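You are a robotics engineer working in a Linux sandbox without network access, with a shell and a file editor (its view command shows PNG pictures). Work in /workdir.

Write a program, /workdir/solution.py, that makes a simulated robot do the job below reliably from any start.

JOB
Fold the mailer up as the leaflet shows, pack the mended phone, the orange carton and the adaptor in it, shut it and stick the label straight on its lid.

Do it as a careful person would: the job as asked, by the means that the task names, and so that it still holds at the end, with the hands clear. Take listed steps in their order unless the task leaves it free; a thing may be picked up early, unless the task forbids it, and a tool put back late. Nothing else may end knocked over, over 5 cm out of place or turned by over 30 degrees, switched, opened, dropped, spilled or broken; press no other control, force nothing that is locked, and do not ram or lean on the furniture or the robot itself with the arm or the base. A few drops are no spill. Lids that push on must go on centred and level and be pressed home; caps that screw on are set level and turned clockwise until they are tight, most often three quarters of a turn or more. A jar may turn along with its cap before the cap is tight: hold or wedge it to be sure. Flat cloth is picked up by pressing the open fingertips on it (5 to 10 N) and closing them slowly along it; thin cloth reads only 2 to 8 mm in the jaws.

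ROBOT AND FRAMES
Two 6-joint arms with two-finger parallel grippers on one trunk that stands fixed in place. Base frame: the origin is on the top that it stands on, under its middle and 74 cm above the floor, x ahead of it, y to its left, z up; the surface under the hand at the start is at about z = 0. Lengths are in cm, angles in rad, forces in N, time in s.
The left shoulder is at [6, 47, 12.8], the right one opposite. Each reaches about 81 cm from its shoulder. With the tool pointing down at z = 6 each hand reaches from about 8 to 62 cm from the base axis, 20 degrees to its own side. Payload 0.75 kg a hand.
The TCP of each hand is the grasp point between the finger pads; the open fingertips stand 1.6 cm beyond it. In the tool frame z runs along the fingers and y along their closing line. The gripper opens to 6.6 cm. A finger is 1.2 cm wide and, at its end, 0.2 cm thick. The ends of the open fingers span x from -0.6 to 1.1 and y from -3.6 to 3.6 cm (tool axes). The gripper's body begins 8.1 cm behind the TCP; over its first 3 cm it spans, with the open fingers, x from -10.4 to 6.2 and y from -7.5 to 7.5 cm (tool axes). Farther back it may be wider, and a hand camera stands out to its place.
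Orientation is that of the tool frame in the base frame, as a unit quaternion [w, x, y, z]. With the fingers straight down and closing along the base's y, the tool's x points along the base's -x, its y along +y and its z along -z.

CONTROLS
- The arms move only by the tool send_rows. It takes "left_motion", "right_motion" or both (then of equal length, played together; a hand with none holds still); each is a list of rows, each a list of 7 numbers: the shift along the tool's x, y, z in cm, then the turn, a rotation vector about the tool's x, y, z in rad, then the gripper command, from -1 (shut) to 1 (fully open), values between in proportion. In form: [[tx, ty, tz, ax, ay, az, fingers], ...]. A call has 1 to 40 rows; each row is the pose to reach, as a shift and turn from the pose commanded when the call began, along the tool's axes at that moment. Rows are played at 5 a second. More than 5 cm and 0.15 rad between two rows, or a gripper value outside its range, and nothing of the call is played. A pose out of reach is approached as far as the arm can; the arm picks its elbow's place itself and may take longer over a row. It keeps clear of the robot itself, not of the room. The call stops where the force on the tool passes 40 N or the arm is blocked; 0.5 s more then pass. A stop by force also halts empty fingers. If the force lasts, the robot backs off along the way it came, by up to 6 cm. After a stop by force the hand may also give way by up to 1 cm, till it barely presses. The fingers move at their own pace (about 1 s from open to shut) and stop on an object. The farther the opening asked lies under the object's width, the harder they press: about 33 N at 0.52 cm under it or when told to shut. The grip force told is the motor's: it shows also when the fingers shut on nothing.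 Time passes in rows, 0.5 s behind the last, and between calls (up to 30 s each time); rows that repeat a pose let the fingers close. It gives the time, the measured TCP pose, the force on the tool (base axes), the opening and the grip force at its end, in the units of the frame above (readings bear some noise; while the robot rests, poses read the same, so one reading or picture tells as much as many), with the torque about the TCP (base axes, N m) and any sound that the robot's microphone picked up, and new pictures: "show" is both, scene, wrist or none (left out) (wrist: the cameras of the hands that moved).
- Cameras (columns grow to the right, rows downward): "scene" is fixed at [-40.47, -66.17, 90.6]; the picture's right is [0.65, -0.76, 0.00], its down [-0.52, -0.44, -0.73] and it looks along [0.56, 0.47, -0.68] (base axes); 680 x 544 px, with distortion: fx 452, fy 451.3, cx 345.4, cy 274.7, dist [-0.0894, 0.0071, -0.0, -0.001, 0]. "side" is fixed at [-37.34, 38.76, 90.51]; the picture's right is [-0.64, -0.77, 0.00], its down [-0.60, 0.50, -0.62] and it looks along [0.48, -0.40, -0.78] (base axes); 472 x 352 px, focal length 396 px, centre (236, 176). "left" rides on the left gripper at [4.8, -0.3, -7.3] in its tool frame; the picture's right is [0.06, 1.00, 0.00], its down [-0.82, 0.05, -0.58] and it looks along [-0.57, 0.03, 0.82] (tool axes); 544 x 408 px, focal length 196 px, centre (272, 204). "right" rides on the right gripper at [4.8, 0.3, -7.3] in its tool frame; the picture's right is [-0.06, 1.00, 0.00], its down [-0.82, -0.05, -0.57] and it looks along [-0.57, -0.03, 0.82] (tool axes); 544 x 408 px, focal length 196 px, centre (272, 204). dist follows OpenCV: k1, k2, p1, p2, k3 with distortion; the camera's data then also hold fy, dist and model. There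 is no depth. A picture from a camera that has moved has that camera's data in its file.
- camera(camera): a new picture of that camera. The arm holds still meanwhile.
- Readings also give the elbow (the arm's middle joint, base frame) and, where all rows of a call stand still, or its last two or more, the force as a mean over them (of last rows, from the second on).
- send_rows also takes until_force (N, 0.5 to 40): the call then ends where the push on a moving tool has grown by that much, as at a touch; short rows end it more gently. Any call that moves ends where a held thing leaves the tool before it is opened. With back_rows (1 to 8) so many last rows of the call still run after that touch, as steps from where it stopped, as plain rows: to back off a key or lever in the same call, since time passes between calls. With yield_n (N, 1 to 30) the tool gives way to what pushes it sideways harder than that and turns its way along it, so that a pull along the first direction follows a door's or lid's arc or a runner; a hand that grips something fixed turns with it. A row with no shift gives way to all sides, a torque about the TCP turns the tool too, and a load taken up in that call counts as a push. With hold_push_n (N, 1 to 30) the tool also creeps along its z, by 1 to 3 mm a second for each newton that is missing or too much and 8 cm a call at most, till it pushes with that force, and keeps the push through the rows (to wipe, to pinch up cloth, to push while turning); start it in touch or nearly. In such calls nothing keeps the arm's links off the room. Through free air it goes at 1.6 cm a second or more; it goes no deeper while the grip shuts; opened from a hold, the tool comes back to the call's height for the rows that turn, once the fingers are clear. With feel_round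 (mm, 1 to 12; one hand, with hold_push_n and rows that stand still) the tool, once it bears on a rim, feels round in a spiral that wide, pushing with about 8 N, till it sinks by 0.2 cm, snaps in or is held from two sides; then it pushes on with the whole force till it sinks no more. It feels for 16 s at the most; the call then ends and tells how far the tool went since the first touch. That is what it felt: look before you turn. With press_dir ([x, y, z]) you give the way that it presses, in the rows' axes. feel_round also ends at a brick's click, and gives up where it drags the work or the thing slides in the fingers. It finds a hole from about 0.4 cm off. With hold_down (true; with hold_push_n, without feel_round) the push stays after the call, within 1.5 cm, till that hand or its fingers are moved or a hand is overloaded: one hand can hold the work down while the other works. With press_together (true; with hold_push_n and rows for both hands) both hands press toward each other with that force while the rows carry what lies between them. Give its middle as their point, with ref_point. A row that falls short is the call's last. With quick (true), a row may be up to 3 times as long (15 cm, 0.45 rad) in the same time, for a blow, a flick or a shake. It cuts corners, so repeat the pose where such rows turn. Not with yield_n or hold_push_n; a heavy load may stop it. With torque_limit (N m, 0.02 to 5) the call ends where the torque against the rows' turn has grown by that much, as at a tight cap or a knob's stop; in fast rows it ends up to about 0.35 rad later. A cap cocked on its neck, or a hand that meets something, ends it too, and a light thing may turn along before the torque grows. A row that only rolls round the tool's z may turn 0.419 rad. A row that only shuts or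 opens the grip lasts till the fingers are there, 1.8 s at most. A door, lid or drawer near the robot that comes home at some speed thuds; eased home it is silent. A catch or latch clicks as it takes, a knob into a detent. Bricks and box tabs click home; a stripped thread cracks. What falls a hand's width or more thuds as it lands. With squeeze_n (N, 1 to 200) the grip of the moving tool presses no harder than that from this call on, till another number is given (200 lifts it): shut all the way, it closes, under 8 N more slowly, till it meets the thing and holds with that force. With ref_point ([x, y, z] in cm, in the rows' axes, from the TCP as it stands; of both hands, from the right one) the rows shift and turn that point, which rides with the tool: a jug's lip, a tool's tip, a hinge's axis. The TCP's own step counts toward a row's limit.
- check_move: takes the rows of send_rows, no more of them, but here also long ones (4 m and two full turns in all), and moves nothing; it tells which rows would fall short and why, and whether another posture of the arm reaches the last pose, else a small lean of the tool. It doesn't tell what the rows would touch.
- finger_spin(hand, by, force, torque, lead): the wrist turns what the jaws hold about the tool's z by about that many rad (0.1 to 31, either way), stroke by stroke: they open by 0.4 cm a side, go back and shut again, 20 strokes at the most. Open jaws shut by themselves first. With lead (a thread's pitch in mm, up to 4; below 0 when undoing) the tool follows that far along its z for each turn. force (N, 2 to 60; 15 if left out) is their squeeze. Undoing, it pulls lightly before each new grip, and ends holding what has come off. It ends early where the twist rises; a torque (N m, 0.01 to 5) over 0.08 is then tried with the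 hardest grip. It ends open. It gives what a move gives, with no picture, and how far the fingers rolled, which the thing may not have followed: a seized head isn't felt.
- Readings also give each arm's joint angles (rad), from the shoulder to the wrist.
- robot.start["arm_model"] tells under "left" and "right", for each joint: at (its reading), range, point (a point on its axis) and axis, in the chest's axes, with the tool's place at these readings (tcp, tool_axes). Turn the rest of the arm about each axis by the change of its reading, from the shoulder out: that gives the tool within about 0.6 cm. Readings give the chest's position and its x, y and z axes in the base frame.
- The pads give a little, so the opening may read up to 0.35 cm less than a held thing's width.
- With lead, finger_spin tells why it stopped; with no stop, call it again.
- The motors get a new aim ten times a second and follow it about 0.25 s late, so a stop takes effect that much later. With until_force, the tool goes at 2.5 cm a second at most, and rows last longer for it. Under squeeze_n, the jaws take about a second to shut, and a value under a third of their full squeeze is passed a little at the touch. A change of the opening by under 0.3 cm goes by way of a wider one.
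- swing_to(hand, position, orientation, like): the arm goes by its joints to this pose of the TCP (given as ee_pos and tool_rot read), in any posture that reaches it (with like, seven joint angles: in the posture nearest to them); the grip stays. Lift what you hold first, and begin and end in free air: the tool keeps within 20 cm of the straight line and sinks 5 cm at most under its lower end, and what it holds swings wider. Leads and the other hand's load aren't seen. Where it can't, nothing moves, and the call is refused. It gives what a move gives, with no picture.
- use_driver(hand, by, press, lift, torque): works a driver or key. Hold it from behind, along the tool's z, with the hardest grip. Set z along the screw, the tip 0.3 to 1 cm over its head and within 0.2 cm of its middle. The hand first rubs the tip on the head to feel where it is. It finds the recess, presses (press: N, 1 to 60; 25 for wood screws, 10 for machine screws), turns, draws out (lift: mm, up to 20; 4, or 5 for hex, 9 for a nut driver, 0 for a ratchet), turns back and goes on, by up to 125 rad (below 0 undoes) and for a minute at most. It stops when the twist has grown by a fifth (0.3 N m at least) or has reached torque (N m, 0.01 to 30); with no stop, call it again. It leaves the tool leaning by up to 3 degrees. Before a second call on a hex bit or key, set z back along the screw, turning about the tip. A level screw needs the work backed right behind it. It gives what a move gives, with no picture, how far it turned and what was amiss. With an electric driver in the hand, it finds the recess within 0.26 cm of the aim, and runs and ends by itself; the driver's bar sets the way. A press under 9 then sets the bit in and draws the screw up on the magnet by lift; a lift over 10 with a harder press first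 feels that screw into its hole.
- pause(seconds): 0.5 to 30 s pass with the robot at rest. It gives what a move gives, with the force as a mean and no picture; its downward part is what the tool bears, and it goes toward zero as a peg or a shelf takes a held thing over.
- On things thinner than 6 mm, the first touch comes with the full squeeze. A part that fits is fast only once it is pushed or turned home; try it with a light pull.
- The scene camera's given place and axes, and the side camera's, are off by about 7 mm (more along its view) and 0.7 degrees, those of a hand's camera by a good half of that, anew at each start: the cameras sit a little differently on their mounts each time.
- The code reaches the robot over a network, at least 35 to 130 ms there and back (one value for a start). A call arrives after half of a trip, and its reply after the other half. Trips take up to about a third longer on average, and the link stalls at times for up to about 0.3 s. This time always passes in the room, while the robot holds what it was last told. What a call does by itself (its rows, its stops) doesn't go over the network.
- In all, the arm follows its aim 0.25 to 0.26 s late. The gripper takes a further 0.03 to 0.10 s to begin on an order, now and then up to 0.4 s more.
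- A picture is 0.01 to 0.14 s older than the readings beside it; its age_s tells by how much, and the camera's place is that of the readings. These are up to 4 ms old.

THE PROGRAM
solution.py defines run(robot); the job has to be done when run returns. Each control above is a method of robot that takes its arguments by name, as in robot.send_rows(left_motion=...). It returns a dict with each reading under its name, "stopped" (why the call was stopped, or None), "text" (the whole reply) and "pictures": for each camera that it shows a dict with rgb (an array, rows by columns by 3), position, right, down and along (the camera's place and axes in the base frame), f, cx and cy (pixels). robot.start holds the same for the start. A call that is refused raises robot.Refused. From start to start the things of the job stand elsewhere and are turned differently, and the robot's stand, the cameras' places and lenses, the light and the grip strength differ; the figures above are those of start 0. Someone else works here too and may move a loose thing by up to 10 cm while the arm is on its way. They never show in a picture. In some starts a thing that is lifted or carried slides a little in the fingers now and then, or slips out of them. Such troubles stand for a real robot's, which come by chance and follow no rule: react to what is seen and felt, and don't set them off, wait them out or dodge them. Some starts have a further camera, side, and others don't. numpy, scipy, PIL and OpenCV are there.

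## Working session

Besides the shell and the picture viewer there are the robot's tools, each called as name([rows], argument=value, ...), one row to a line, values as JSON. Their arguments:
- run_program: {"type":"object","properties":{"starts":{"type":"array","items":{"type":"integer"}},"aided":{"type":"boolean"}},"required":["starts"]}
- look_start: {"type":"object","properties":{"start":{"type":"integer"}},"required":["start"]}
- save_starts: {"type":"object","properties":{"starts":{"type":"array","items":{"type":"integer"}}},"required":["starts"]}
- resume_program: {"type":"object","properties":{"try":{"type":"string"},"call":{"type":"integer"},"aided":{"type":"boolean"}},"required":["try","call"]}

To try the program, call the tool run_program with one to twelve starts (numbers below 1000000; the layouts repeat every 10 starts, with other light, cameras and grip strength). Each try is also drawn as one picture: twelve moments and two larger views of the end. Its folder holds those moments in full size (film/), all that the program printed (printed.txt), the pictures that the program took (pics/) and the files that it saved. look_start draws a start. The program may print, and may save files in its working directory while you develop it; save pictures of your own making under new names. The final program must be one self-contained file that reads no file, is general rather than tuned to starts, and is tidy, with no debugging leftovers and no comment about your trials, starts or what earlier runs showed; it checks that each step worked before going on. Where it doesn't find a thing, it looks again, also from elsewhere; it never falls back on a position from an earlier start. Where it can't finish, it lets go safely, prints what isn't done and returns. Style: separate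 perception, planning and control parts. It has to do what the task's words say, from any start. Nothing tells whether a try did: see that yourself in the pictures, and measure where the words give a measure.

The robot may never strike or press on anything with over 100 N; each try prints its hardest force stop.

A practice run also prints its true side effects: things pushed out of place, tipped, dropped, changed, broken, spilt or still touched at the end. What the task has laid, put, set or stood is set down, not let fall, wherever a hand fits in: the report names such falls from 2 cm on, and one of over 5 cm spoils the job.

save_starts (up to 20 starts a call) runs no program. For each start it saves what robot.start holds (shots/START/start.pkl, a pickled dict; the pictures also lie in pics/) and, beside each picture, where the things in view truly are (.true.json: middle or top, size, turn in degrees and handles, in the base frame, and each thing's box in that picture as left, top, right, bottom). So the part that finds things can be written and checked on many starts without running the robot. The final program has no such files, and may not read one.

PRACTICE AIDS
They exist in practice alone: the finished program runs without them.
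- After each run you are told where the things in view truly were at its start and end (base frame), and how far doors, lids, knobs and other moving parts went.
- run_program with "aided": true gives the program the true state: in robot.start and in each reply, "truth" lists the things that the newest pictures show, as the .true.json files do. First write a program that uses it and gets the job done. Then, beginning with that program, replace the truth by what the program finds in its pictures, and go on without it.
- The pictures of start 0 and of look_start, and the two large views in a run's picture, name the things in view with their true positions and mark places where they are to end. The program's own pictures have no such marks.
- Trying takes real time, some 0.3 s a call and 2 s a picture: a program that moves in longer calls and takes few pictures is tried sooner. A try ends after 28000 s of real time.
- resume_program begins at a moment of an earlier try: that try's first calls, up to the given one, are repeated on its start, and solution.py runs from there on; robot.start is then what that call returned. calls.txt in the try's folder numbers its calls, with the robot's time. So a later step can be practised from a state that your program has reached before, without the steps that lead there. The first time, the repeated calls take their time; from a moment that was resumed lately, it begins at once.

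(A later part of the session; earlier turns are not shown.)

```bash
cd /workdir && cat dev/dbg.py dev/steps.py
```

```text
import pickle, time, os
np.set_printoptions(precision=2, suppress=True, linewidth=200)
TRUTH={}; T0=time.time(); CALLS=[0]
SHORT={'mailer lid':'lid','mailer tuck flap':'tuck','mailer back wall':'back','mailer front wall':'front'}
for _s,_n in(('left','L'),('right','R')):
    for _a,_b in(('lid wing','wing'),('back ear','backear'),('front ear','frontear'),('inner wall','inner'),('outer wall','outer'),('wall top','top')): SHORT[f'mailer {_s} {_a}']=_b+_n
NOW={}
CLOCK=[0]
def _note(reply):
    CLOCK[0]=reply.get('clock',CLOCK[0])
    odd=[l for l in reply['text'].split('\n') if l and not l.startswith(('taken','clock','left_','right_','chest','left joints allow','right joints allow','stops so far'))]
    if odd: print('   >> call',CALLS[0],' | '.join(odd)[:300])
    for t in reply.get('truth') or []:
        TRUTH[t['name']]=t
        if 'now' in t: NOW[SHORT[t['name']]]=(t['now'],CLOCK[0])
class Spy:
    def __init__(s,r): s._r=r; s.start=r.start; s.Refused=r.Refused
    def __getattr__(s,n):
        f=getattr(s._r,n)
        def g(**kw):
            r=f(**kw); CALLS[0]+=1; _note(r); return r
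        return g
def angles(rig=None):
    return ' '.join(f"{k}={v:.0f}{'' if rig is None or rig.reply['clock']-t<1 else '?'}" for k,(v,t) in NOW.items() if abs(v)>.7)
def true_angles(): return {k:v for k,(v,t) in NOW.items()}
def rep(rig,hand,tag='',B=Pose()):
    Bi=B.inv(); t=Bi@hand.tip; g=Bi@hand.goal; e=t.minus(g)
    print(f'{tag} {hand.name[0]} goal',g.p,'err',e[:3],np.degrees(e[3:]).round(1),'F',(Bi.R@hand.force).round(1),'w',hand.opening)
def mstate():
    t=TRUTH['mailer']; return f"mailer {t['centre']} {t['yaw']+90} tilt {t['tilt']}"
def overlay(view,M,ang,name,sc=1,pose=None):
    im=cv2.resize(cv2.cvtColor(view.rgb,cv2.COLOR_RGB2BGR),None,fx=sc,fy=sc,interpolation=cv2.INTER_CUBIC)
    for n,P in panel_poses(ang).items():
        X=M@P@OUTLINES[n]
        if (view.depth(X,pose)<1).any(): continue
        cv2.polylines(im,[np.round(((view.project(X,pose)+.5)*sc-.5)*16).astype(np.int32)],True,(255,255,0),1,cv2.LINE_AA,4)
    if name: cv2.imwrite(name,im)
    return im
def dump(o):
    return {k:(('Pose',v.p,v.R) if isinstance(v,Pose) else v) for k,v in o.items()}
def undump(o):
    return {k:(Pose(v[1],v[2]) if isinstance(v,tuple) and len(v)==3 and isinstance(v[0],str) and v[0]=='Pose' else v) for k,v in o.items()}
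def save_state(rig,name,**extra):
    S=dict(reply={k:v for k,v in rig.reply.items() if k!='pictures'},calls=CALLS[0],start={k:v for k,v in FIRST[0].items()},extra=dump(extra),now=dict(NOW),truth=dict(TRUTH),
      hands={n:dump(dict(values=h.model.values,aim=h.aim,wanted=h.wanted,lean=h.lean,gap=h.gap,push=h.push)) for n,h in rig.hands.items()})
    pickle.dump(S,open(f'state_{name}.pkl','wb')); print('STATE',name,'call',CALLS[0],'clock',rig.reply['clock'],'real',round(time.time()-T0))
FIRST=[]
def new_rig(robot):
    FIRST.append(robot.start); _note(robot.start); return Rig(Spy(robot))
def load_state(robot,path):
    S=pickle.load(open('/workdir/runs/'+path,'rb')); FIRST.append(S['start']); CALLS[0]=S['calls']; CLOCK[0]=S['reply']['clock']; NOW.update(S['now']); TRUTH.update(S['truth'])
    rig=Rig.__new__(Rig); rig.robot=Spy(robot); rig.hands={n:Hand(S['start'],n) for n in HANDS}; rig.left,rig.right=rig.hands['left'],rig.hands['right']
    rig.take(S['reply'])
    for n,h in rig.hands.items():
        d=undump(S['hands'][n]); h.model.values=d.pop('values'); h.__dict__.update(d)
    return rig,undump(S['extra'])
def park_pose(hand): return Pose((26,hand.side*30,27),tool_axes(-EZ,vec(-1,hand.side,0)))
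def calibrate(rig):
    start=rig.robot.start
    blank,score=find_blank([View(start['pictures'][n],n) for n in('scene','side') if n in start['pictures']])
    cal=Calibration({n:h.model for n,h in rig.hands.items()},blank)
    for hand in rig.hands.values(): rig.swing(hand,park_pose(hand))
    for hand in rig.hands.values():
        s=hand.side; c=vec(max(blank.p[0],18),blank.p[1],0); views=[]
        for shift,along,cam in (((4,4,20),(0,0,-1),(-1,0,0)),((4,12,12),(0.55,-0.2,-1),(-0.5,1,0)),((12,4,15),(0,0,-1),(0.6,1,0)),((6,12,11),(-0.55,-0.3,-1),(1,0.6,0)),((8,-4,13),(0,-0.6,-1),(-1,0,0))):
            m=vec(1,s,1)
            rig.move(hand,Pose(c+m*shift,tool_axes(m*along,m*cam)),speed=20); 
            views.append(rig.look(hand.name))
        print('fingers',cal.add_fingers(hand.name,views),hand.model.values[11:14])
        for v in views:
            ok=cal.add_blank(v,2.0 if not cal.sightings else 1.0); mis=cal.solve()
        print(mis)
        rig.move(hand,hand.goal.shifted(10*EZ),park_pose(hand),speed=20)
    for h in rig.hands.values(): print(np.degrees(h.model.values[:6]),h.model.values[6:9],np.degrees(h.model.values[9:11]),h.model.values[11:14])
    print(cal.blank.p,cal.blank.yaw,mstate())
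    return cal
def true_pose():
    t=TRUTH['mailer']; return flat_pose(*t['centre'][:2],t['yaw']+90)
def see(rig,tag='',cam='scene'):
    v=rig.look(cam); print('  ==',tag,angles(rig),'|',mstate()); return v
def lean(side,tilt,fwd=0,cam=1):
    """body leans to own side by tilt, to the front by fwd; camera (+x) side towards cam*u"""
    return tool_axes(vec(np.tan(np.radians(fwd)),-side*np.tan(np.radians(tilt)),-1),vec(cam,0,0))
def show(rig,hand,M,name,ang=None,sc=2):
    v=rig.look(hand.name); im=overlay(v,M,true_angles() if ang is None else ang,None,sc)
    pts=hand.model.tcp(hand.joints,hand.model.values)@finger_edges(hand.opening)[0]
    for p in v.project(pts): cv2.circle(im,tuple(np.round((p+.5)*sc-.5).astype(int).tolist()),1,(0,255,0),-1)
    cv2.imwrite(name,im); return v
def drag(rig,B,target):
    L,R=rig.left,rig.right
    H={h:Pose((13.8,h.side*12.3,0),lean(h.side,12)) for h in (L,R)}
    def both(f,speed=15): rig.play({h:h.line(f(h),speed) for h in (L,R)})
    both(lambda h:[(B@H[h].shifted(vec(0,h.side*3,10)),0),B@H[h].shifted(vec(.3,h.side*1.2,1))])
    both(lambda h:[B@H[h].shifted(vec(.3,h.side*1.2,-.3))],3)
    z={h:h.tip.p[2]-.12 for h in (L,R)}; print(z.values())
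    d=target.minus(B)
    both(lambda h:[B.nudged(d*k/4)@H[h].shifted(z[h]*EZ) for k in range(5)],4)
    both(lambda h:[h.goal.shifted(3*EZ)],5); see(rig)
    return true_pose()
def stance(azimuth,tilt,spin=0):
    out=vec(cosd(azimuth),sind(azimuth),0)
    return tool_axes(-out*sind(tilt)-EZ*cosd(tilt),out*cosd(tilt)-EZ*sind(tilt))@turn(EZ,spin)
def st(hand,az,tilt,spin=0): return stance(hand.side*az,tilt,hand.side*spin)
def hold(rig,hand,B,u,v,A,depth=1.3,via=(),z=.3):
    H=B@Pose((u,v,z),A); up=-H.R[:,2]*.5+EZ*.5
    rig.move(hand,*via,(H.shifted(8*up),0),H.shifted(EZ*.8)); rig.move(hand,H.shifted(-depth*EZ),speed=3); rep(rig,hand,'hold',B)
def lift(rig,hand,h=8):
    hand.push=np.zeros(3)
    rig.move(hand,hand.goal.shifted(2*EZ),hand.goal.shifted(2*EZ+(h-2)*(EZ*.5-.5*hand.goal.R[:,2])))
def full():
    t=TRUTH['mailer']; return f"{t['centre']} {t['yaw']+90} tilt {t['tilt']} {t['foot_top_z']}"
def mid(n): return TRUTH[[k for k,v in SHORT.items() if v==n][0]]['centre']
def fat(point,A,gap,toward):
    """tip pose and gap that put the finger on the side `toward` at the point"""
    return Pose(point,A)@Pose((0,-np.sign(A[:,1]@toward)*gap/2,0)),gap
def inB(B,ws): return [(B@w[0],w[1]) if isinstance(w,tuple) else B@w for w in ws]
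def hold2(rig,hand,B,u,v,A,depth=1.5,gap=6.4,via=(),z=.3):
    H=B@Pose((u,v,z),A); up=-H.R[:,2]*.5+EZ*.5
    rig.move(hand,*via,(H.shifted(8*up),gap),H.shifted(EZ*.8)); rig.move(hand,H.shifted(-depth*EZ),speed=3); rep(rig,hand,'hold',B)
def sc(hand,az,tilt,cam):
    """written for the left hand: body leans to az by tilt, camera side towards heading cam"""
    m=vec(1,hand.side,1); return tool_axes(-m*vec(cosd(az)*sind(tilt),sind(az)*sind(tilt),cosd(tilt)),m*vec(cosd(cam),sind(cam),0))
def finger_points(gap):
    t=np.r_[0,np.arange(.1,8.01,.1)]; rows=[]
    for x,y in((-.5-.31*t,.073*t),(-.5-.31*t,.23+.34*t),(.5+.24*t,.073*t),(.5+.24*t,.23+.34*t)):
        for s in(1,-1): rows.append(np.c_[x,s*(y+gap/2),-t])
    return np.vstack(rows)
def inside(p,O):
    ins=np.zeros(len(p),bool)
    for a,b in zip(O,np.roll(O,-1,0)):
        if a[1]!=b[1]: ins^=((a[1]>p[:,1])!=(b[1]>p[:,1]))&(p[:,0]<a[0]+(p[:,1]-a[1])*(b[0]-a[0])/(b[1]-a[1]))
    return ins
def behind(ang,names,u,v,A,extra=0):
    """closed tip pose that just touches the outer face of the (coplanar) panels, its tip under blank point u,v"""
    P=panel_poses(ang)[names[0]]; X=finger_points(0)@(P.R.T@A).T+vec(u,v,0)
    m=np.any([inside(X,OUTLINES[n]) for n in names],0)
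    return Pose(P@vec(u,v,-X[m,2].max()-extra),A)
def gp(room,T,gap,skip=FINGERTIP_BALLS,n=3):
    g=room.gaps(hand_balls(T,gap)[skip:]); return ' '.join(f'{k} {g[k]:.1f}' for k in sorted(g,key=g.get)[:n])
class C: pass
def go(h,*ws,speed=8,**k): assert C.rig.move(h,*inB(C.B,ws),speed=speed,**k)
def here(h): return C.B.inv()@h.goal
def tell(h,t,c='scene'): rep(C.rig,h,t,C.B); see(C.rig,t,c)
def upd(c='scene'): C.rig.look(c); C.B=true_pose()
def blocks():
    out={n:Block(*TRUTH[n]['centre'][:2],TRUTH[n]['yaw'],TRUTH[n]['size']) for n in('mended phone','orange carton','adaptor') if n in TRUTH}
    t=TRUTH['label']; p=flat_pose(*t['centre'][:2],t['yaw'])@vec(0,3.5,0); out['feeder']=Block(p[0],p[1],t['yaw'],(12.5,16,t['centre'][2])); out['leaflet']=Block(56,-50,0,(26,46,28))
    return out
def room(h,**k): return Room(blocks(),C.B,{**true_angles(),**k},[(C.L if h is C.R else C.R).balls()])
def travel(h,T,gap=None,frame=None):
    gap=h.gap if gap is None else gap; T=(frame or C.B)@T; q=h.posture(T); assert q is not None,'no posture'
    r=plan_route(h.model,h.wanted,q,max(gap,h.gap),room(h)); assert r is not None,'no route '+gp(room(h),T,gap,0)+' / '+gp(room(h),h.goal,gap,0)
    assert C.rig.play({h:h.through(r,gap,22)})
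def park(h): travel(h,park_pose(h),frame=Pose())
def press(h,u,v,A,depth,gap=0,via=()):
    H=Pose((u,v,.3),A); up=-H.R[:,2]*.5+EZ*.5
    travel(h,H.shifted(3*up),gap); go(h,H.shifted(EZ*.8),speed=15); z=.5*abs(A[2,0])+.23*abs(A[2,1])+gap/2*abs(A[2,1]); go(h,H.shifted((z-.15)*EZ),speed=3); h.push=-EZ*(depth if depth>3 else 12); go(h,here(h),here(h)); rep(C.rig,h,'hold',C.B)
def s_poke():
    L,R=C.L,C.R
    press(L,8.9,-3.5,st(L,85,35,-85),1.6)
    v=-6; edge=vec(-13.25,v,0); A=stance(180,8,-90); gap=5; pre=1.8
    def P(d,z,phi=0): return fat(hinge(vec(6.15,0,0),EY,phi)@edge-EX*d+EZ*z,A,gap,-EX)
    def where(): p=(C.B.inv()@R.tip).p-(P(0,0)[0].p); return round(-p[0],2),round(p[2],2)
    for top in (30,54):
        go(R,P(1.5,4),P(.9,.7),speed=15); go(R,P(.9,-.4),speed=3); d,z0=where()
        go(R,P(-pre*.8,z0-.1),speed=2); d,z=where(); print(z0,d,z)
        go(R,*[P(d-pre*(1 if a<32 else .4),z0,a) for a in np.arange(6,top+1,6)],speed=10)
        if top>30: tell(R,'poked','left')
        go(R,*[P(d+.2*k,z0,top*(1-k/8)) for k in range(1,5)],P(1.5,z0,top*.35),speed=10); tell(R,'rest','left')
AF=stance(180,35,-90)
def PF(u,z): return fat(vec(u,-6,z),AF,3,-EX)
def QF(phi,r=5.5): return PF(-6.15-r*cosd(phi)-.2*sind(phi),.15+r*sind(phi)-.2*cosd(phi))
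def s_precrease():
    L,R=C.L,C.R
    go(R,PF(-15,6),PF(-14.5,.7),PF(-12,.7),speed=10)
    lift(C.rig,L,9); press(L,0,-1,st(L,70,35,-70),1)
    go(R,*[QF(a) for a in np.linspace(8,68,5)]); tell(R,'top','left')
    go(R,*[QF(a) for a in np.linspace(68,15,4)],PF(-15.5,2),PF(-15.5,8),speed=12); tell(R,'rest','left')
def s_back():
    L,R=C.L,C.R
    A=sc(R,180,42,0)
    go(R,Pose((-10,-9,10),sc(R,180,30,70)),Pose((-7,-7,10),A),speed=15)
    lift(C.rig,L,10); go(L,Pose((12,18,12),st(L,90,45,0)),speed=15); upd()
    press(R,-3.3,-3,A,.7,5); upd(); tell(R,'held')
    G=['back','backearL','lid','wingL']
    def T(phi,r,v,az,t,e=0): return behind({'back':phi},G,6.15+r,v,st(L,az,t,0),e)
    t0=Pose((19.8,14,.8),st(L,90,52,0))
    go(L,(t0.shifted(vec(0,3,3)),0),t0.shifted(vec(0,3,0)),t0); tell(L,'under')
    for ws in (((25,13.9,14,90,56),(38,13.9,13.8,80,62),(52,13.5,13.3,65,72),(70,12,12,55,72)),((85,9,8,55,62),(100,6,5,55,52),(115,6,4,52,48),(130,6,3,50,45)),((145,6,3,45,42),(160,6,3,45,42)),((170,6,3,45,42),)):
        go(L,*[T(*w) for w in ws]); tell(L,f'phi {ws[-1][0]}')
    go(L,*[T(a,6,4,50,45) for a in (150,130,110,90)],T(65,6,6,60,62)); go(L,here(L).shifted(vec(3,14,4))); tell(L,'rest')
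def s_front():
    L,R=C.L,C.R
    lift(C.rig,R,4); travel(R,*PF(-15.5,5)); upd()
    press(L,3,0,sc(L,100,30,0),1); upd()
    go(R,PF(-15,3),PF(-14.5,.5),PF(-12.3,.5),speed=10)
    go(R,*[QF(a) for a in np.linspace(8,135,10)]); tell(R,'mid','right')
    go(L,here(L).shifted(vec(0,0,2)),here(L).shifted(vec(1,4,10)),speed=15)
    go(R,*[QF(a) for a in np.linspace(135,165,4)]); tell(R,'top','right')
    go(R,*[QF(a) for a in np.linspace(165,60,7)],PF(-12,10),speed=12); tell(R,'rest')
def begin(robot,path):
    C.rig,S=load_state(robot,path); C.B=S['B']; C.L,C.R=C.rig.left,C.rig.right
def mark(n): save_state(C.rig,n,B=C.B)
EAR={'front':np.array([(-15,160,52,-90),(20,160,42,-70),(55,140,32,-50),(90,130,30,-40),(120,110,22,-25),(150,60,15,0),(175,20,22,0)]),
     'back':np.array([(-15,20,52,60),(20,40,52,80),(55,75,42,80),(90,100,24,30),(120,120,22,0),(150,140,22,0),(175,160,22,0)])}
def table(t,x): return [np.interp(x,t[:,0],c) for c in t.T[1:]]
def s_ear(h,which,top=180):
    side='L' if h.side>0 else 'R'; name=which+'ear'+side; su=1 if which=='back' else -1; wall=NOW[which][0]
    def T(a,r=4.2,hh=2.2):
        P=panel_poses({which:wall,name:a})[name]
        return Pose(P@vec(su*(6.15+hh),h.side*(10+r),-.35),sc(h,*table(EAR[which],a)))
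    a0=NOW[name][0]
    travel(h,T(a0-20).shifted(EZ*.5),0); tell(h,'at')
    for r in((a0,90),(105,140),(150,165),(170,top)):
        go(h,*[T(a) for a in np.linspace(*r,5)]); tell(h,f'ear {r[1]}',h.name)
    go(h,*[T(a) for a in np.linspace(top,62,7)]); go(h,here(h).shifted(-4*here(h).R[:,2])); tell(h,'rest',h.name)
def roll_point(hand,a,s,u=0):
    side='L' if hand.side>0 else 'R'
    n='outer' if s<7.1 else 'inner'
    return panel_poses({'outer'+side:a[0],'top'+side:a[1],'inner'+side:a[2]})[n+side]@vec(u,hand.side*(10.3+s),-.05)
def other(h): return C.L if h is C.R else C.R
def PW(h,th,v=4,hh=5.3,tilt=25):
    """pinch on the front wall"""
    return hinge(vec(-6.15,0,.15),EY,th-90)@Pose((-6.15,h.side*v,.15+hh),sc(h,90,tilt,90))
def s_under(h):
    o=other(h); out=h.side*EY; u=-3.5; A=sc(h,90,45,180); th=NOW['front'][0]
    travel(h,*fat(vec(u,h.side*26.5,4),A,4,out))
    travel(o,PW(o,th,hh=9),3); go(o,PW(o,th)); go(o,(PW(o,th),0)); go(o,PW(o,th).shifted(vec(.5,0,3.2))); tell(o,'lifted')
    go(h,fat(vec(u,h.side*26,.3),A,4,out),fat(vec(u,h.side*24,.3),A,4,out))
    go(o,PW(o,th)); go(o,(PW(o,th),3)); go(o,PW(o,th,hh=9)); upd(); tell(h,'under')
def s_earback(h,which,top=-85):
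    side='L' if h.side>0 else 'R'; name=which+'ear'+side; su=1 if which=='back' else -1; wall=NOW[which][0]
    def T(a,r=4.2,hh=3):
        P=panel_poses({which:wall,name:a})[name]
        return Pose(P@vec(su*(6.15+hh),h.side*(10+r),.65),sc(h,np.interp(a,[-90,20],[100,50]),30,170))
    travel(h,T(20).shifted(EZ*.5),0)
    go(h,*[T(a) for a in np.linspace(20,top,7)]); tell(h,'earback',h.name)
    go(h,*[T(a) for a in np.linspace(top,-15,4)]); go(h,here(h).shifted(-5*here(h).R[:,2])); tell(h,'rest',h.name)
def s_kick(h,which,top=-102):
    side='L' if h.side>0 else 'R'; name=which+'ear'+side; su=1 if which=='back' else -1; wall=NOW[which][0]
    tilt,hh=(40,3.8) if which=='back' else (20,4.2)
    G=panel_poses({which:90})[which].inv()@Pose((su*6.15,h.side*13.6,.15+hh),sc(h,90,tilt,90))
    def T(w,a,back=0): return panel_poses({which:w,name:a})[name]@G@Pose((0,0,-back))
    a0=NOW[name][0]
    travel(h,T(wall,a0,5),3); go(h,T(wall,a0)); go(h,(T(wall,a0),0),T(wall,a0),T(wall,a0)); tell(h,'pinched',h.name)
    go(h,T(92,a0),*[T(92,a) for a in np.linspace(a0,top,8)],speed=10); tell(h,'twisted',h.name)
    go(h,*[T(90,a) for a in np.linspace(top,-60,4)],(T(90,-60),3),T(88,-60,5),speed=10); tell(h,'rest',h.name)
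EAR={'front':[[(-15,150,25,-60),(15,140,22,-60),(45,120,22,-30),(75,100,22,0),(105,100,22,0),(135,80,20,0),(170,60,22,0)]],
     'back':[[(-15,65,52,120),(20,72,52,125),(105,80,52,150)],[(35,165,40,10),(90,165,33,0),(170,168,33,0)]]}
def table(t,x): t=np.array(t,float); return [np.interp(x,t[:,0],c) for c in t.T[1:]]
def s_ear(h,which,wall=86):
    side='L' if h.side>0 else 'R'; name=which+'ear'+side; su=1 if which=='back' else -1
    for tb in EAR[which]:
        def T(a): return behind({which:wall,name:a},[name],su*(6.15+3),h.side*14.3,sc(h,*table(tb,a)))
        a0=NOW[name][0]-18; top=tb[-1][0]
        travel(h,T(a0),0)
        go(h,*[T(a) for a in np.linspace(a0,top,14)],speed=10); C.rig.take(C.rig.robot.pause(seconds=1.5)); tell(h,f'ear {top}',h.name)
        go(h,*[T(a) for a in np.linspace(top,top*.55-20,7)],speed=12); go(h,here(h).shifted(-3*here(h).R[:,2])); tell(h,'rest',h.name)

ROLL=[(10,0,13.7,45,4,1),(25,4,13.2,45,4,1),(45,6,12.8,45,4,1),(60,8,12.6,45,4,1),(75,10,12.5,45,4,1),(90,12,12.5,45,4,1),(91,20,12.5,45,4,1),(91,28,12.4,45,4,1),(91,34,12.3,38,2,1),(91,39,12.3,25,0,1),
      (91,44,12.3,10,0,-1),(90,48,12.3,0,2,-1),(90,52,12.3,0,6.4,-1),(90,62,12.3,0,5.2,-1),(90,72,12.3,0,3.6,-1),(90,82,12.3,0,2.4,-1),(90,90,12.3,0,1.3,-1)]
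def roll_pose(h,o,a,s,t,g,f,u=-1.2): return fat(roll_point(h,(o,a,a),s,u),turn(EY,-5)@sc(h,90,t,0),g,f*h.side*EY)
def kick_pose(h,which,w,a,back=0):
    side='L' if h.side>0 else 'R'; name=which+'ear'+side; su=1 if which=='back' else -1
    tilt,hh=(40,3.8) if which=='back' else (20,4.2)
    G=panel_poses({which:90})[which].inv()@Pose((su*6.15,h.side*13.6,.15+hh),sc(h,90,tilt,90))
    return panel_poses({which:w,name:a})[name]@G@Pose((0,0,-back))
def ear_pose(h,which,tb,a,wall=86):
    name=which+'ear'+('L' if h.side>0 else 'R')
    return behind({which:wall,name:a},[name],(1 if which=='back' else -1)*9.15,h.side*14.3,sc(h,*table(tb,a)))

def s_kick(h,which,top=-102):
    name=which+'ear'+('L' if h.side>0 else 'R'); wall=NOW[which][0]; a0=NOW[name][0]
    def T(w,a,back=0): return kick_pose(h,which,w,a,back)
    travel(h,T(wall,a0,5),3); go(h,T(wall,a0)); go(h,(T(wall,a0),0),T(wall,a0),T(wall,a0))
    go(h,T(92,a0),*[T(92,a) for a in np.linspace(a0,top,8)],speed=10); tell(h,'twisted',h.name)
    go(h,*[T(90,a) for a in np.linspace(top,-60,4)],(T(90,-60),3),T(88,-60,4.5),speed=10)
    if which=='back': go(h,T(88,-30,6),T(88,0,8),speed=12)
    tell(h,'rest',h.name)
def slide(h,u,v,A,force=12):
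    h.push=np.zeros(3); H=Pose((u,v,.3),A); z=.5*abs(A[2,0])+.23*abs(A[2,1])
    go(h,here(h).shifted(EZ*.4),H.shifted((z+.3)*EZ)); go(h,H.shifted((z-.15)*EZ),speed=3); h.push=-EZ*force; go(h,here(h),here(h)); rep(C.rig,h,'hold',C.B)
ROLL=[(10,0,13.7,35,30,4,1),(25,4,13.2,35,30,4,1),(45,6,12.8,35,30,4,1),(60,8,12.6,35,30,4,1),(75,10,12.5,35,30,4,1),(90,12,12.5,35,25,4,1),(91,20,12.5,35,20,4,1),(91,28,12.4,33,15,4,1),(91,34,12.3,28,10,2,1),(91,39,12.3,20,0,0,1),
      (91,44,12.3,10,0,0,-1),(90,48,12.3,0,0,2,-1),(90,52,12.3,0,0,6.4,-1),(90,62,12.3,0,0,5.2,-1),(90,72,12.3,0,0,3.6,-1),(90,82,12.3,0,0,2.4,-1),(90,90,12.3,0,0,1.3,-1)]
def roll_pose(h,o,a,s,t,cam,g,f,u=-1.2): return fat(roll_point(h,(o,a,a),s,u),turn(EY,-5)@sc(h,90,t,cam),g,f*h.side*EY)
def under_pose(h,v,z,u=-1.2): return fat(vec(u,h.side*v,z),turn(EY,-5)@sc(h,90,35,30),4,h.side*EY)
ROLL=[(10,0,13.7,30,30,4,1),(25,4,13.2,30,30,4,1),(45,6,12.8,32,30,4,1),(60,8,12.6,35,30,4,1),(75,10,12.5,35,30,4,1),(90,12,12.5,35,25,4,1),(91,20,12.5,35,20,4,1),(91,28,12.4,33,15,4,1),(91,34,12.3,28,10,2,1),(91,39,12.3,20,0,0,1),
      (91,44,12.3,10,0,0,-1),(90,48,12.3,0,0,2,-1),(90,52,12.3,0,0,6.4,-1),(90,62,12.3,0,0,5.2,-1),(90,72,12.3,0,0,3.6,-1),(90,82,12.3,0,0,2.4,-1),(90,90,12.3,0,0,1.3,-1)]
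def roll_pose(h,o,a,s,t,cam,g,f,u=-1.2): return fat(roll_point(h,(o,a,a),s,u),turn(EY,-5*min(o/90,1))@sc(h,90,t,cam),g,f*h.side*EY)
def under_pose(h,v,z,u=-1.2): return fat(vec(u,h.side*v,z),sc(h,90,30,30),4,h.side*EY)
STRADDLE=[(6.2,7.5,6.6),(6.2,5.5,6.6),(6.4,4.3,5.2),(7.3,3.4,3.6),(8.5,2.8,2.2),(9.5,2.5,1.1)]
def straddle_pose(h,v,z,g,u=-1.2): return fat(vec(u,h.side*v,z),turn(EY,-5)@sc(h,90,0,0),g,-h.side*EY)
def brief(h,t,c='scene'):
    C.rig.look(c); Bi=C.B.inv(); e=(Bi@h.tip).minus(Bi@h.goal); a=true_angles(); s='L' if h.side>0 else 'R'; m=TRUTH['mailer']
    print(t,'err',e[:3].round(1),'F',(Bi.R@h.force).round(0),'w',h.opening,' '.join(f'{k}={a.get(k+x,0):.0f}' for k,x in(('outer',s),('top',s),('inner',s),('front',''),('back',''),('frontear',s),('backear',s))),m['centre'],m['yaw']+90,m['tilt'])
# (psi, lever, tilt, cam, gap, finger)
CURL=[(125,4.6,35,20,4,1),(140,4.5,37,18,4,1),(148,4.5,38,18,2,1),(151,4.4,34,18,0,1),(152,4.3,24,15,0,-1),(153,4.2,23,15,3,-1),(154,4,24,15,6.6,-1),(161,4,31,15,6.3,-1),(170,4,32,15,5.9,-1),(190,4,28,12,5.7,-1),
      (210,4,20,8,4.9,-1),(230,4.2,12,4,3.8,-1),(250,4.5,5,0,2.6,-1),(270,4.8,0,0,1.1,-1)]
def curl_pose(h,psi,lever,t,cam,g,f,u=-1.2):
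    top=min(psi-102,92); p=roll_point(h,(90,top,psi-90-top),7.8+lever,u)
    return fat(p,turn(EY,-5)@sc(h,90,t,cam),g,f*h.side*EY)
def s_grip(h,v=6):
    th=NOW['front'][0]
    travel(h,PW(h,th,v,9),3); go(h,PW(h,th,v)); go(h,(PW(h,th,v),0),PW(h,th,v),PW(h,th,v))
def s_ungrip(h):
    h.push=np.zeros(3); T=here(h); go(h,T,(T,3)); go(h,T@Pose((0,0,-4.5)))
def s_shift(h,target):
    T=here(h); d=target.minus(C.B); B=C.B
    assert C.rig.move(h,*[B.nudged(d*k/4)@T for k in range(1,5)],speed=6); C.B=target; brief(h,'shifted'); upd()
def s_under(h):
    o=other(h); T=here(o); o.push=np.zeros(3)
    travel(h,*under_pose(h,26.5,4)); go(o,T.shifted(vec(.5,0,3.2))); brief(o,'lifted')
    go(h,under_pose(h,26,.3),under_pose(h,24,.3)); go(o,T)
def s_roll(h,lean=95):
    o=other(h); A=turn(EY,-5)@sc(h,90,0,0)
    o.push=vec(3*(lean>90),0,-10); go(o,PW(o,lean,6),PW(o,lean,6)); upd(); brief(h,'a')
    go(h,*[roll_pose(h,*w) for w in ROLL[:6]])
    go(h,*[curl_pose(h,*w) for w in CURL[:7]],speed=6)
    o.push=vec(0,0,-10); go(o,PW(o,89,6),PW(o,89,6)); brief(h,'b')
    def P(z,g): return fat(vec(-1.2,h.side*10.5,z),A,g,h.side*EY)
    go(h,*[curl_pose(h,*w) for w in CURL[7:12]],P(2,3.5),P(1,3.5),speed=5); brief(h,'c')
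    go(h,P(1,2.2),P(1,1),(P(1,1)[0],0),speed=4); brief(h,'sq')
    go(h,(here(h),3),here(h).shifted(8*EZ)); brief(h,'open')
    go(h,(Pose((-1,h.side*9.85,9),A),0),Pose((-1,h.side*9.85,7.5),A)); h.push=-25*EZ; go(h,here(h),here(h),here(h)); brief(h,'press')
    lift(C.rig,h,4)
def s_roll(h,lean=95):
    o=other(h); A=turn(EY,-5)@sc(h,90,0,0)
    o.push=vec(3*(lean>90),0,-10); go(o,here(o),here(o)); upd(); go(o,PW(o,lean,6),PW(o,lean,6)); upd(); brief(h,'a')
    go(h,*[roll_pose(h,*w) for w in ROLL[:6]])
    go(h,*[curl_pose(h,*w) for w in CURL[:7]],speed=6); upd()
    o.push=vec(0,0,-10); go(o,PW(o,89,6),PW(o,89,6)); brief(h,'b')
    def P(z,g): return fat(vec(-1.2,h.side*10.5,z),A,g,h.side*EY)
    go(h,*[curl_pose(h,*w) for w in CURL[7:12]],P(2,3.5),P(1,3.5),speed=5); brief(h,'c')
    go(h,P(1,2.2),P(1,1),(P(1,1)[0],0),speed=4); brief(h,'sq')
    go(h,(here(h),3),here(h).shifted(8*EZ)); brief(h,'open'); upd()
    s_click(h)
def s_click(h):
    A=sc(h,90,0,60); T=Pose((-2,h.side*9.65,7.6),A)
    go(h,(T.shifted(1.5*EZ),0),T.shifted(.4*EZ)); go(h,T,speed=2); brief(h,'touch')
    for f in (12,25):
        h.push=-f*EZ; go(h,here(h),here(h),here(h)); brief(h,'press')
    lift(C.rig,h,4)
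```

```bash
cd /workdir && cat src/20_vision.py && cat off.py && cat dev/e34.py && cat mk.sh && ls dev
```

```text
# =============================================================================
# Perception
# =============================================================================

CARD_OVER_TABLE = 0.36  # in log(green / red)


class View:
    """A picture with its lens, its camera's pose and a few colour measures."""

    def __init__(self, picture, name, joints=None, opening=None):
        self.name, self.joints, self.opening = name, joints, opening
        self.rgb = picture["rgb"]
        axes = np.array([picture["right"], picture["down"], picture["along"]], float).T
        self.pose = Pose(picture["position"], Rotation.from_matrix(axes).as_matrix())
        self.focal = vec(picture["f"], picture.get("fy", picture["f"]))
        self.centre = vec(picture["cx"], picture["cy"]) - 0.5
        self.dist = None if picture.get("dist") is None else np.array(picture["dist"], float)
        smooth = cv2.GaussianBlur(self.rgb.astype(np.float32), (0, 0), 0.7) + 4
        self.red = smooth[..., 0]
        self.green = np.log(smooth[..., 1] / self.red)
        self.blue = np.log(smooth[..., 2] / self.red)

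    def project(self, points, pose=None):
        pose = pose or self.pose
        local = (np.asarray(points, float) - pose.p) @ pose.R
        x = local[..., :2] / np.maximum(local[..., 2:], 0.3)
        if self.dist is not None:
            k1, k2, p1, p2, k3 = self.dist
            r2 = np.minimum((x * x).sum(-1, keepdims=True), 2.0)
            x = (x * (1 + k1 * r2 + k2 * r2 ** 2 + k3 * r2 ** 3)
                 + 2 * x[..., :1] * x[..., 1:] * [p1, p2] + (r2 + 2 * x * x) * [p2, p1])
        return x * self.focal + self.centre

    def depth(self, points, pose=None):
        pose = pose or self.pose
        return (np.asarray(points, float) - pose.p) @ pose.R[:, 2]

    def normals(self, points, along, outward, pose=None):
        """Pixels of edge points, and the edges' outward normals in the picture."""
        pixels = self.project(points, pose)
        tangent = self.project(points + 0.05 * along, pose) - pixels
        tangent /= np.linalg.norm(tangent, axis=1, keepdims=True) + 1e-9
        normal = np.c_[tangent[:, 1], -tangent[:, 0]]
        side = ((self.project(points + 0.05 * outward, pose) - pixels) * normal).sum(1)
        return pixels, normal * np.sign(side)[:, None]


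def sample(image, pixels, outside=np.nan):
    return map_coordinates(image, [pixels[..., 1], pixels[..., 0]], order=1, cval=outside)


def best_step(response, offsets):
    """For each row of edge responses: the strongest one's offset, and its strength."""
    rows = np.arange(len(response))
    liking = np.exp(-0.5 * (offsets / offsets[-1]) ** 2)
    k = np.clip((response * liking).argmax(1), 1, len(offsets) - 2)
    a, b, c = response[rows, k - 1], response[rows, k], response[rows, k + 1]
    fraction = np.clip(0.5 * (a - c) / np.minimum(a - 2 * b + c, -1e-6), -1, 1)
    return offsets[k] + fraction * (offsets[1] - offsets[0]), b


def robust_fit(residuals, x, noise, prior_information, rounds=4):
    """Gauss-Newton with outliers played down and a zero-mean prior on x."""
    for _ in range(rounds):
        r, jac = jacobian(residuals, x)
        weight = 0.25 / noise ** 2 / (1 + (r / (2 * noise)) ** 2) ** 2
        information = jac.T @ (jac * weight[:, None])
        x = x - np.linalg.solve(information + prior_information, jac.T @ (weight * r) + prior_information @ x)
    return x, information, residuals(x)


# ---- the hand camera's mount, from the fingers that it sees ----

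def finger_edges(opening):
    """Points on the fingers' outlines in the TCP frame, with the edges' directions and outsides."""
    rows = []
    for s in (1, -1):
        inner, outer = opening / 2 + 0.05, opening / 2 + FINGER_END
        rows += [((x, s * inner, 0), (1, 0, 0), (0, -s, 1)) for x in np.linspace(-0.25, 0.25, 5)]
        for start, along, outward, length in (((-0.5, s * inner, 0), (-0.306, s * 0.073, -1), (-1, -s, 0), 3.5),
                                              ((0.5, s * outer, 0), (0.233, s * 0.343, -1), (1, s * 0.3, 0.5), 2.5)):
            rows += [(start + t * vec(*along), along, outward) for t in np.linspace(0.4, length, 10)]
    points, along, outward = (np.array(column, float) for column in zip(*rows))
    return TIP @ points, along, outward


def fit_mount(views, mount):
    """The mount's error, from pictures taken with the fingers open."""
    view = views[0]
    red = np.max([v.red for v in views], axis=0)
    points, along, outward = finger_edges(view.opening)
    prior = np.diag(ArmModel.SPREAD[11:] ** -2.0)
    best = None
    for lead in (0.0, 1.3, -1.3):
        x = np.r_[lead * mount.R[:, 2], 0, 0, 0]
        for reach, noise in ((30, 8), (24, 4), (12, 2), (6, 1), (3, 0.5), (3, 0.3)):
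            pixels, normal = view.normals(points, along, outward, mount.nudged(x))
            offsets = np.arange(-reach - 1, reach + 1.1, 0.5)
            profile = sample(red, pixels[:, None] + normal[:, None] * offsets[:, None], 0)
            offset, strength = best_step(profile[:, 4:] - profile[:, :-4], offsets[2:-2])
            found, normal = pixels + normal * offset[:, None], normal * (strength > 20)[:, None]
            x, _, r = robust_fit(lambda d: ((view.project(points, mount.nudged(d)) - found) * normal).sum(1),
                                 x, noise, prior)
        share = np.mean((np.abs(r) < 0.8) & (strength > 20))
        if best is None or share > best[1]:
            best = x, share
    return best


# ---- the flat blank ----

def top_view(view, centre, half, scale, z):
    """Pixels of the picture that show a square of the plane at height z."""
    ticks = np.arange(-half, half, 1 / scale)
    grid = np.stack(np.broadcast_arrays(centre[0] + ticks[None, :], centre[1] + ticks[:, None], z), -1)
    pixels = view.project(grid)
    pixels[view.depth(grid) < 2] = -10
    return pixels


def table_tone(green):
    """The table's log(green / red), from a mix of table and card pixels."""
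    bins = np.arange(-1.0, 0.3, 0.02)
    counts = np.convolve(np.histogram(green, bins)[0], [1, 2, 3, 2, 1], "same").astype(float)
    gap = round(CARD_OVER_TABLE / 0.02)
    return bins[np.argmax(counts[:-gap] * (counts[gap:] + 0.01 * counts.max()))] + 0.01


def find_blank(views):
    """The flat blank's rough pose, by sliding its shape over the table. Also how well it fits."""
    centre, half, scale, size = vec(26, -4), 56, 2, 34
    evidence = 0
    for view in views:
        pixels = top_view(view, centre, half, scale, CARD)
        green, red = sample(view.green, pixels), sample(view.red, pixels, 0)
        lit = (red > 80) & np.isfinite(green)
        near = lit[(half - 28) * scale:(half + 28) * scale, (half - 28) * scale:(half + 28) * scale]
        if near.sum() < 2000:
            continue
        green = green - table_tone(green[(half - 28) * scale:(half + 28) * scale,
                                         (half - 28) * scale:(half + 28) * scale][near])
        evidence = evidence + lit * ((np.abs(green - CARD_OVER_TABLE) < 0.1) * 1.0 - (np.abs(green) < 0.15))
    best = None
    for yaw in np.arange(-180, 180, 3.0):
        shape = np.zeros((2 * size * scale + 1,) * 2, np.uint8)
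        for outline in OUTLINES.values():
            corners = ((flat_pose(size, size, yaw) @ outline)[:, :2] * scale * 16).round().astype(np.int32)
            cv2.fillPoly(shape, [corners], 1, shift=4)
        template = 2.0 * shape - cv2.dilate(shape, np.ones((13, 13)))
        scores = cv2.matchTemplate(np.float32(evidence), np.float32(template), cv2.TM_CCORR)
        _, score, _, place = cv2.minMaxLoc(scores)
        score /= np.abs(template).sum() * len(views)
        if best is None or score > best[1]:
            best = flat_pose(*(centre - half + size + vec(*place) / scale), yaw), score
    return best


def _edge_samples():
    rows = []
    for k, outline in enumerate(OUTLINES.values()):
        for a, b in zip(outline, np.roll(outline, -1, 0)):
            count = round(np.linalg.norm(b - a) / 0.6)
            rows += [(a + (b - a) * (i + 0.5) / count, unit(b - a), k) for i in range(count)]
    points, along, owner = (np.array(column) for column in zip(*rows))
    return points, along, np.cross(along, EZ), owner


EDGE_POINTS, EDGE_ALONG, EDGE_OUTWARD, EDGE_OWNER = _edge_samples()
ON_RIM = np.array([not any(cv2.pointPolygonTest(np.float32(o[:, :2]), tuple(p[:2]), False) >= 0
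                           for o in OUTLINES.values()) for p in EDGE_POINTS + 0.7 * EDGE_OUTWARD])


def fit_camera_to_blank(view, guess, spread):
    """The camera's pose in the flat blank's frame, the information on it, and the edge points matched."""
    rim, along, outward = EDGE_POINTS[ON_RIM], EDGE_ALONG[ON_RIM], EDGE_OUTWARD[ON_RIM]
    prior = np.diag(np.repeat([spread, spread / 25], 3) ** -2.0)
    x = np.zeros(6)
    for reach, noise in ((36, 10), (24, 6), (16, 3), (8, 1.5), (5, 0.7), (3, 0.4)):
        if reach > 8 + 20 * spread:
            continue
        pose = guess.nudged(x)
        points = rim - np.outer(np.sign(((pose.p - rim) * outward).sum(1)), EZ) * CARD / 2
        pixels, normal = view.normals(points, along, outward, pose)
        offsets = np.arange(-reach - 3, reach + 3.1, 0.5)
        line = pixels[:, None] + normal[:, None] * offsets[:, None]
        green, red = sample(view.green, line), sample(view.red, line, 0)
        drop = green[:, :-12] - green[:, 12:]
        plausible = (red[:, :-12] > 90) & (red[:, 12:] > 70) & (drop > 0.2) & (drop < 0.52)
        offset, strength = best_step(np.where(plausible, green[:, 4:-8] - green[:, 8:-4], 0), offsets[6:-6])
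        good = (strength > 0.1) & (view.depth(points, pose) > 3)
        if good.sum() < 30:
            return guess, np.zeros((6, 6)), 0
        found = pixels + normal * offset[:, None]
        x, information, r = robust_fit(
            lambda d: ((view.project(points[good], guess.nudged(d)) - found[good]) * normal[good]).sum(1),
            x, noise, prior)
    return guess.nudged(x), information, int((np.abs(r) < 1).sum())


class Calibration:
    """Joint estimate of both arms' errors and of the blank's pose, from pictures of the blank."""

    def __init__(self, models, blank):
        self.models, self.blank = models, blank
        self.mounts, self.sightings = {}, []

    def add_fingers(self, hand, views):
        model = self.models[hand]
        error, share = fit_mount(views, model.nominal_mount)
        if share > 0.6:
            self.mounts[hand] = model.values[11:] = error
        return share > 0.6

    def add_blank(self, view, spread):
        guess = self.blank.inv() @ self.models[view.name].camera(view.joints)
        pose, information, matched = fit_camera_to_blank(view, guess, spread)
        if matched >= 50:
            floor = np.diag(np.repeat([0.04, 0.0015], 3) ** 2)
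            whitening = np.linalg.cholesky(np.linalg.inv(np.linalg.inv(information + 1e-3 * np.eye(6)) + floor)).T
            self.sightings.append((view.name, view.joints, pose, whitening))
        return matched >= 50

    def solve(self):
        """Updates the models and the blank's pose; gives each sighting's misfit in standard deviations."""
        hands = list(self.models)

        def residuals(x):
            values = dict(zip(hands, x[3:].reshape(2, -1)))
            to_blank = flat_pose(*x[:3]).inv()
            seen = [whitening @ (to_blank @ self.models[hand].camera(joints, values[hand])).minus(pose)
                    for hand, joints, pose, whitening in self.sightings]
            mounts = [(values[hand][11:] - error) / np.repeat([0.04, 0.004], 3) for hand, error in self.mounts.items()]
            return np.concatenate(seen + mounts)

        x = np.r_[self.blank.p[:2], self.blank.yaw, np.concatenate([m.values for m in self.models.values()])]
        prior = np.diag(np.r_[[1e-6] * 3, np.tile(ArmModel.SPREAD ** -2.0, 2)])
        for tolerance in (100, 30, 8, 3, 3):
            r, jac = jacobian(residuals, x)
            weight = 1 / (1 + (r / tolerance) ** 2)
            x = x - np.linalg.solve(jac.T @ (jac * weight[:, None]) + prior, jac.T @ (weight * r) + prior @ x)
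        self.blank = flat_pose(*x[:3])
        for hand, values in zip(hands, x[3:].reshape(2, -1)):
            self.models[hand].values = values.copy()
        return np.sqrt((r[:6 * len(self.sightings)].reshape(-1, 6) ** 2).mean(1))

import glob,pickle
exec(''.join(open(f).read() for f in sorted(glob.glob('/workdir/src/[0-4]*.py'))+['/workdir/dev/dbg.py','/workdir/dev/col.py']))
START=pickle.load(open('/workdir/shots/2/start.pkl','rb'))
HH={n:Hand(START,n) for n in HANDS}
def ik(n,T):
    h=HH[n]; best=None
    for roll in(0,2,-2):
        q=h.model.joints_for(T,h.joints*[1,1,1,0,1,0]+[0,0,0,0,0,roll]); q=np.r_[q[:3],wrap(q[3],2*np.pi),q[4],wrap(q[5],2*np.pi)]
        m=np.minimum(q-h.chain.limits[:,0],h.chain.limits[:,1]-q).min()-10*np.abs(h.model.tip(q).minus(T)).max()
        if best is None or m>best[1]+1e-3: best=q,m
    return best
def best_stances(h,B,ways,azs=range(0,360,20),tilts=(12,22,32,42,52),cams=range(-180,180,30),want=1.8,smooth=.4,skip=8):
    """ways: (label, A->(tip,gap) or None, room in base frame)"""
    cand=[(a,t,c) for a in azs for t in tilts for c in cams]; layers=[]
    for lab,f,room in ways:
        rows=[]
        for c in cand:
            w=f(sc(h,*c))
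            if w is None: continue
            cl=room.clearance(hand_balls(B@w[0],w[1])[skip:])
            if cl>-.3: rows.append((cl,c,w))
        rows.sort(key=lambda r:-min(r[0],want+1)); out=[]
        for cl,c,w in rows[:900]:
            q=h.posture(B@w[0])
            if q is not None: out.append((max(0,want-cl)**2+20*max(0,.35-joint_margin(h.chain,q))**2,c,w,q))
        layers.append(out)
    cost=np.array([r[0] for r in layers[0]]); back=[]
    for a,b in zip(layers,layers[1:]):
        D=cost[:,None]+smooth*cdist([r[3] for r in a],[r[3] for r in b])**2; back.append(D.argmin(0)); cost=D.min(0)+[r[0] for r in b]
    k=[cost.argmin()]
    for bk in back[::-1]: k.insert(0,bk[k[0]])
    for (lab,f,room),l,i in zip(ways,layers,k): r=l[i]; print(lab,r[1],r[3],gp(room,B@r[2][0],r[2][1],skip))
def sweep(h,Bs,items,skip=6):
    """items: (label,T,gap,angles,without,balls(B))"""
    qs=[None]*len(Bs)
    for lab,T,gap,ang,wo,hb in items:
        ms=[]
        for i,B in enumerate(Bs):
            q=h.posture(B@T) if qs[i] is None else h.model.joints_for(B@T,qs[i]); qs[i]=q
            ms.append('--' if q is None else f'{joint_margin(h.chain,q):.2f}')
        B=Bs[0]; print(lab,T.p,*ms,'|',gp(Room({},B,ang,[hb(B)] if hb else [],without=wo),B@T,gap,skip))
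BS=[flat_pose(22,-6,0),flat_pose(19,-3,0),flat_pose(27,-8,0)]
def holder(n,u,v,stn,gap=6.4):
    o=HH[n]; return lambda B: arm_balls(o.model,o.posture(B@Pose((u,v,.3),sc(o,*stn))),gap)
def table(t,x): t=np.array(t,float); return [np.interp(x,t[:,0],c) for c in t.T[1:]]
exec(open('/workdir/dev/steps.py').read())
def best_hold(o,Bs,scenes,us=(-3,-1.5,0),vs=(2,4.5,7),top=5,z=.4,azs=range(60,200,20),tilts=(0,15,25,35,45)):
    """scenes: (angles, worker balls in mailer frame or None); v is towards the holder's side"""
    rooms=[]
    for a,b in scenes:
        r=Room({},Pose(),a,without=['base']); r.balls=b if b is not None else np.array([[0,0,99,1.]]); rooms.append(r)
    res=[]
    for u in us:
      for v in vs:
        for az in azs:
          for t in tilts:
            for cam in range(-180,180,30):
                T=Pose((u,o.side*v,z),sc(o,az,t,cam)); b=hand_balls(T,0)[8:]; worst=9
                for r in rooms:
                    g=r.gaps(b); g.pop('table'); worst=min(worst,min(g.values()))
                    if worst<.3: break
                else: res.append((worst,u,v,az,t,cam,T))
    res.sort(key=lambda r:-r[0]); n=0
    for r in res:
        qs=[o.posture(B@r[6]) for B in Bs]
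        if all(q is not None for q in qs):
            m=min(joint_margin(o.chain,q) for q in qs)
            if m>.25:
                print(round(r[0],2),r[1:6],round(m,2)); n+=1
                if n>=top: break
def run(robot):
    begin(robot,'062_start2/state_c.pkl'); L,R=C.L,C.R
    s_roll(R,88); mark('c'); s_ungrip(L); park(L); park(R); upd(); tell(R,'done'); mark('d')
#!/bin/sh
cd /workdir; cat src/[0-5]*.py dev/dbg.py dev/steps.py "$@" > solution.py
base.py
col.py
dbg.py
e1.py
e10.py
e11.py
e12.py
e13.py
e14.py
e15.py
e16.py
e17.py
e18.py
e19.py
e2.py
e20.py
e21.py
e22.py
e23.py
e24.py
e25.py
e26.py
e27.py
e28.py
e29.py
e3.py
e30.py
e31.py
e32.py
e33.py
e34.py
e4.py
e5.py
e6.py
e7.py
e8.py
e9.py
kin.py
model.py
steps.py
```

```bash
cd /workdir && ls runs/063_start2 runs/063_start2/film && ls start0/pics && cat runs/063_start2/printed.txt | tail -60
```

```text
runs/063_start2:
calls.txt
film
film.png
pics
printed.txt
solution.py
state_c.pkl
state_d.pkl

runs/063_start2/film:
00_355s.png
01_399s.png
02_420s.png
03_426s.png
04_434s.png
05_435s.png
06_440s.png
07_443s.png
08_447s.png
09_450s.png
10_461s.png
11_461s.png
000_left.json
000_left.png
000_right.json
000_right.png
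000_scene.json
000_scene.png
000_side.json
000_side.png
a err [ 0.5 -0.2 -0. ] F [ -3. -10.   2.] w 4.07 outer=0 top=5 inner=5 front=86 back=84 frontear=89 backear=95 [22.5, 3.9, 0.2] 1.0 0
b err [0.  0.2 0.3] F [ 5. 11.  1.] w 6.59 outer=90 top=45 inner=11 front=86 back=84 frontear=90 backear=95 [22.7, 4.2, 0.2] 2.0 0
c err [-0.1  0.2  0.2] F [1. 3. 6.] w 3.5 outer=89 top=88 inner=69 front=86 back=84 frontear=90 backear=90 [22.8, 4.3, 0.2] 2.0 0
sq err [-0.1  0.2  0.1] F [ 4. 14. -2.] w 0.84 outer=90 top=70 inner=110 front=87 back=84 frontear=90 backear=90 [22.8, 4.3, 0.2] 2.0 0
open err [-0.1  0.1 -0. ] F [-0.  1. -7.] w 3.0 outer=90 top=71 inner=108 front=87 back=84 frontear=90 backear=90 [22.8, 4.3, 0.2] 2.0 0
touch err [ 0.  -0.1  0. ] F [2. 2. 4.] w 0.0 outer=90 top=71 inner=108 front=87 back=84 frontear=90 backear=90 [22.7, 4.3, 0.2] 2.0 0
   >> call 289 heard: click, click
press err [ 0.  -0.1 -0.4] F [ 3.  6. 14.] w 0.0 outer=90 top=81 inner=98 front=87 back=84 frontear=90 backear=90 [22.7, 4.3, 0.2] 2.0 0
press err [ 0.  -0.1 -0.4] F [ 6. 14. 27.] w 0.0 outer=90 top=85 inner=94 front=87 back=84 frontear=90 backear=90 [22.7, 4.3, 0.2] 2.0 0
STATE c call 293 clock 451.2 real 192
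done r goal [  2.1  -34.49  27.  ] err [-0.02 -0.16  0.07] [ 0.  -0.3 -0.1] F [7.1 5.2 3.5] w 0.0
  == done back=84? backearR=90? wingL=8 innerL=98 outerR=90? backearL=90 topL=81 topR=86? innerR=94? outerL=90 front=87? frontearL=90 frontearR=90? | mailer [22.7, 4.4, 0.2] 2.0 tilt 0
STATE d call 299 clock 461.2 real 204
```

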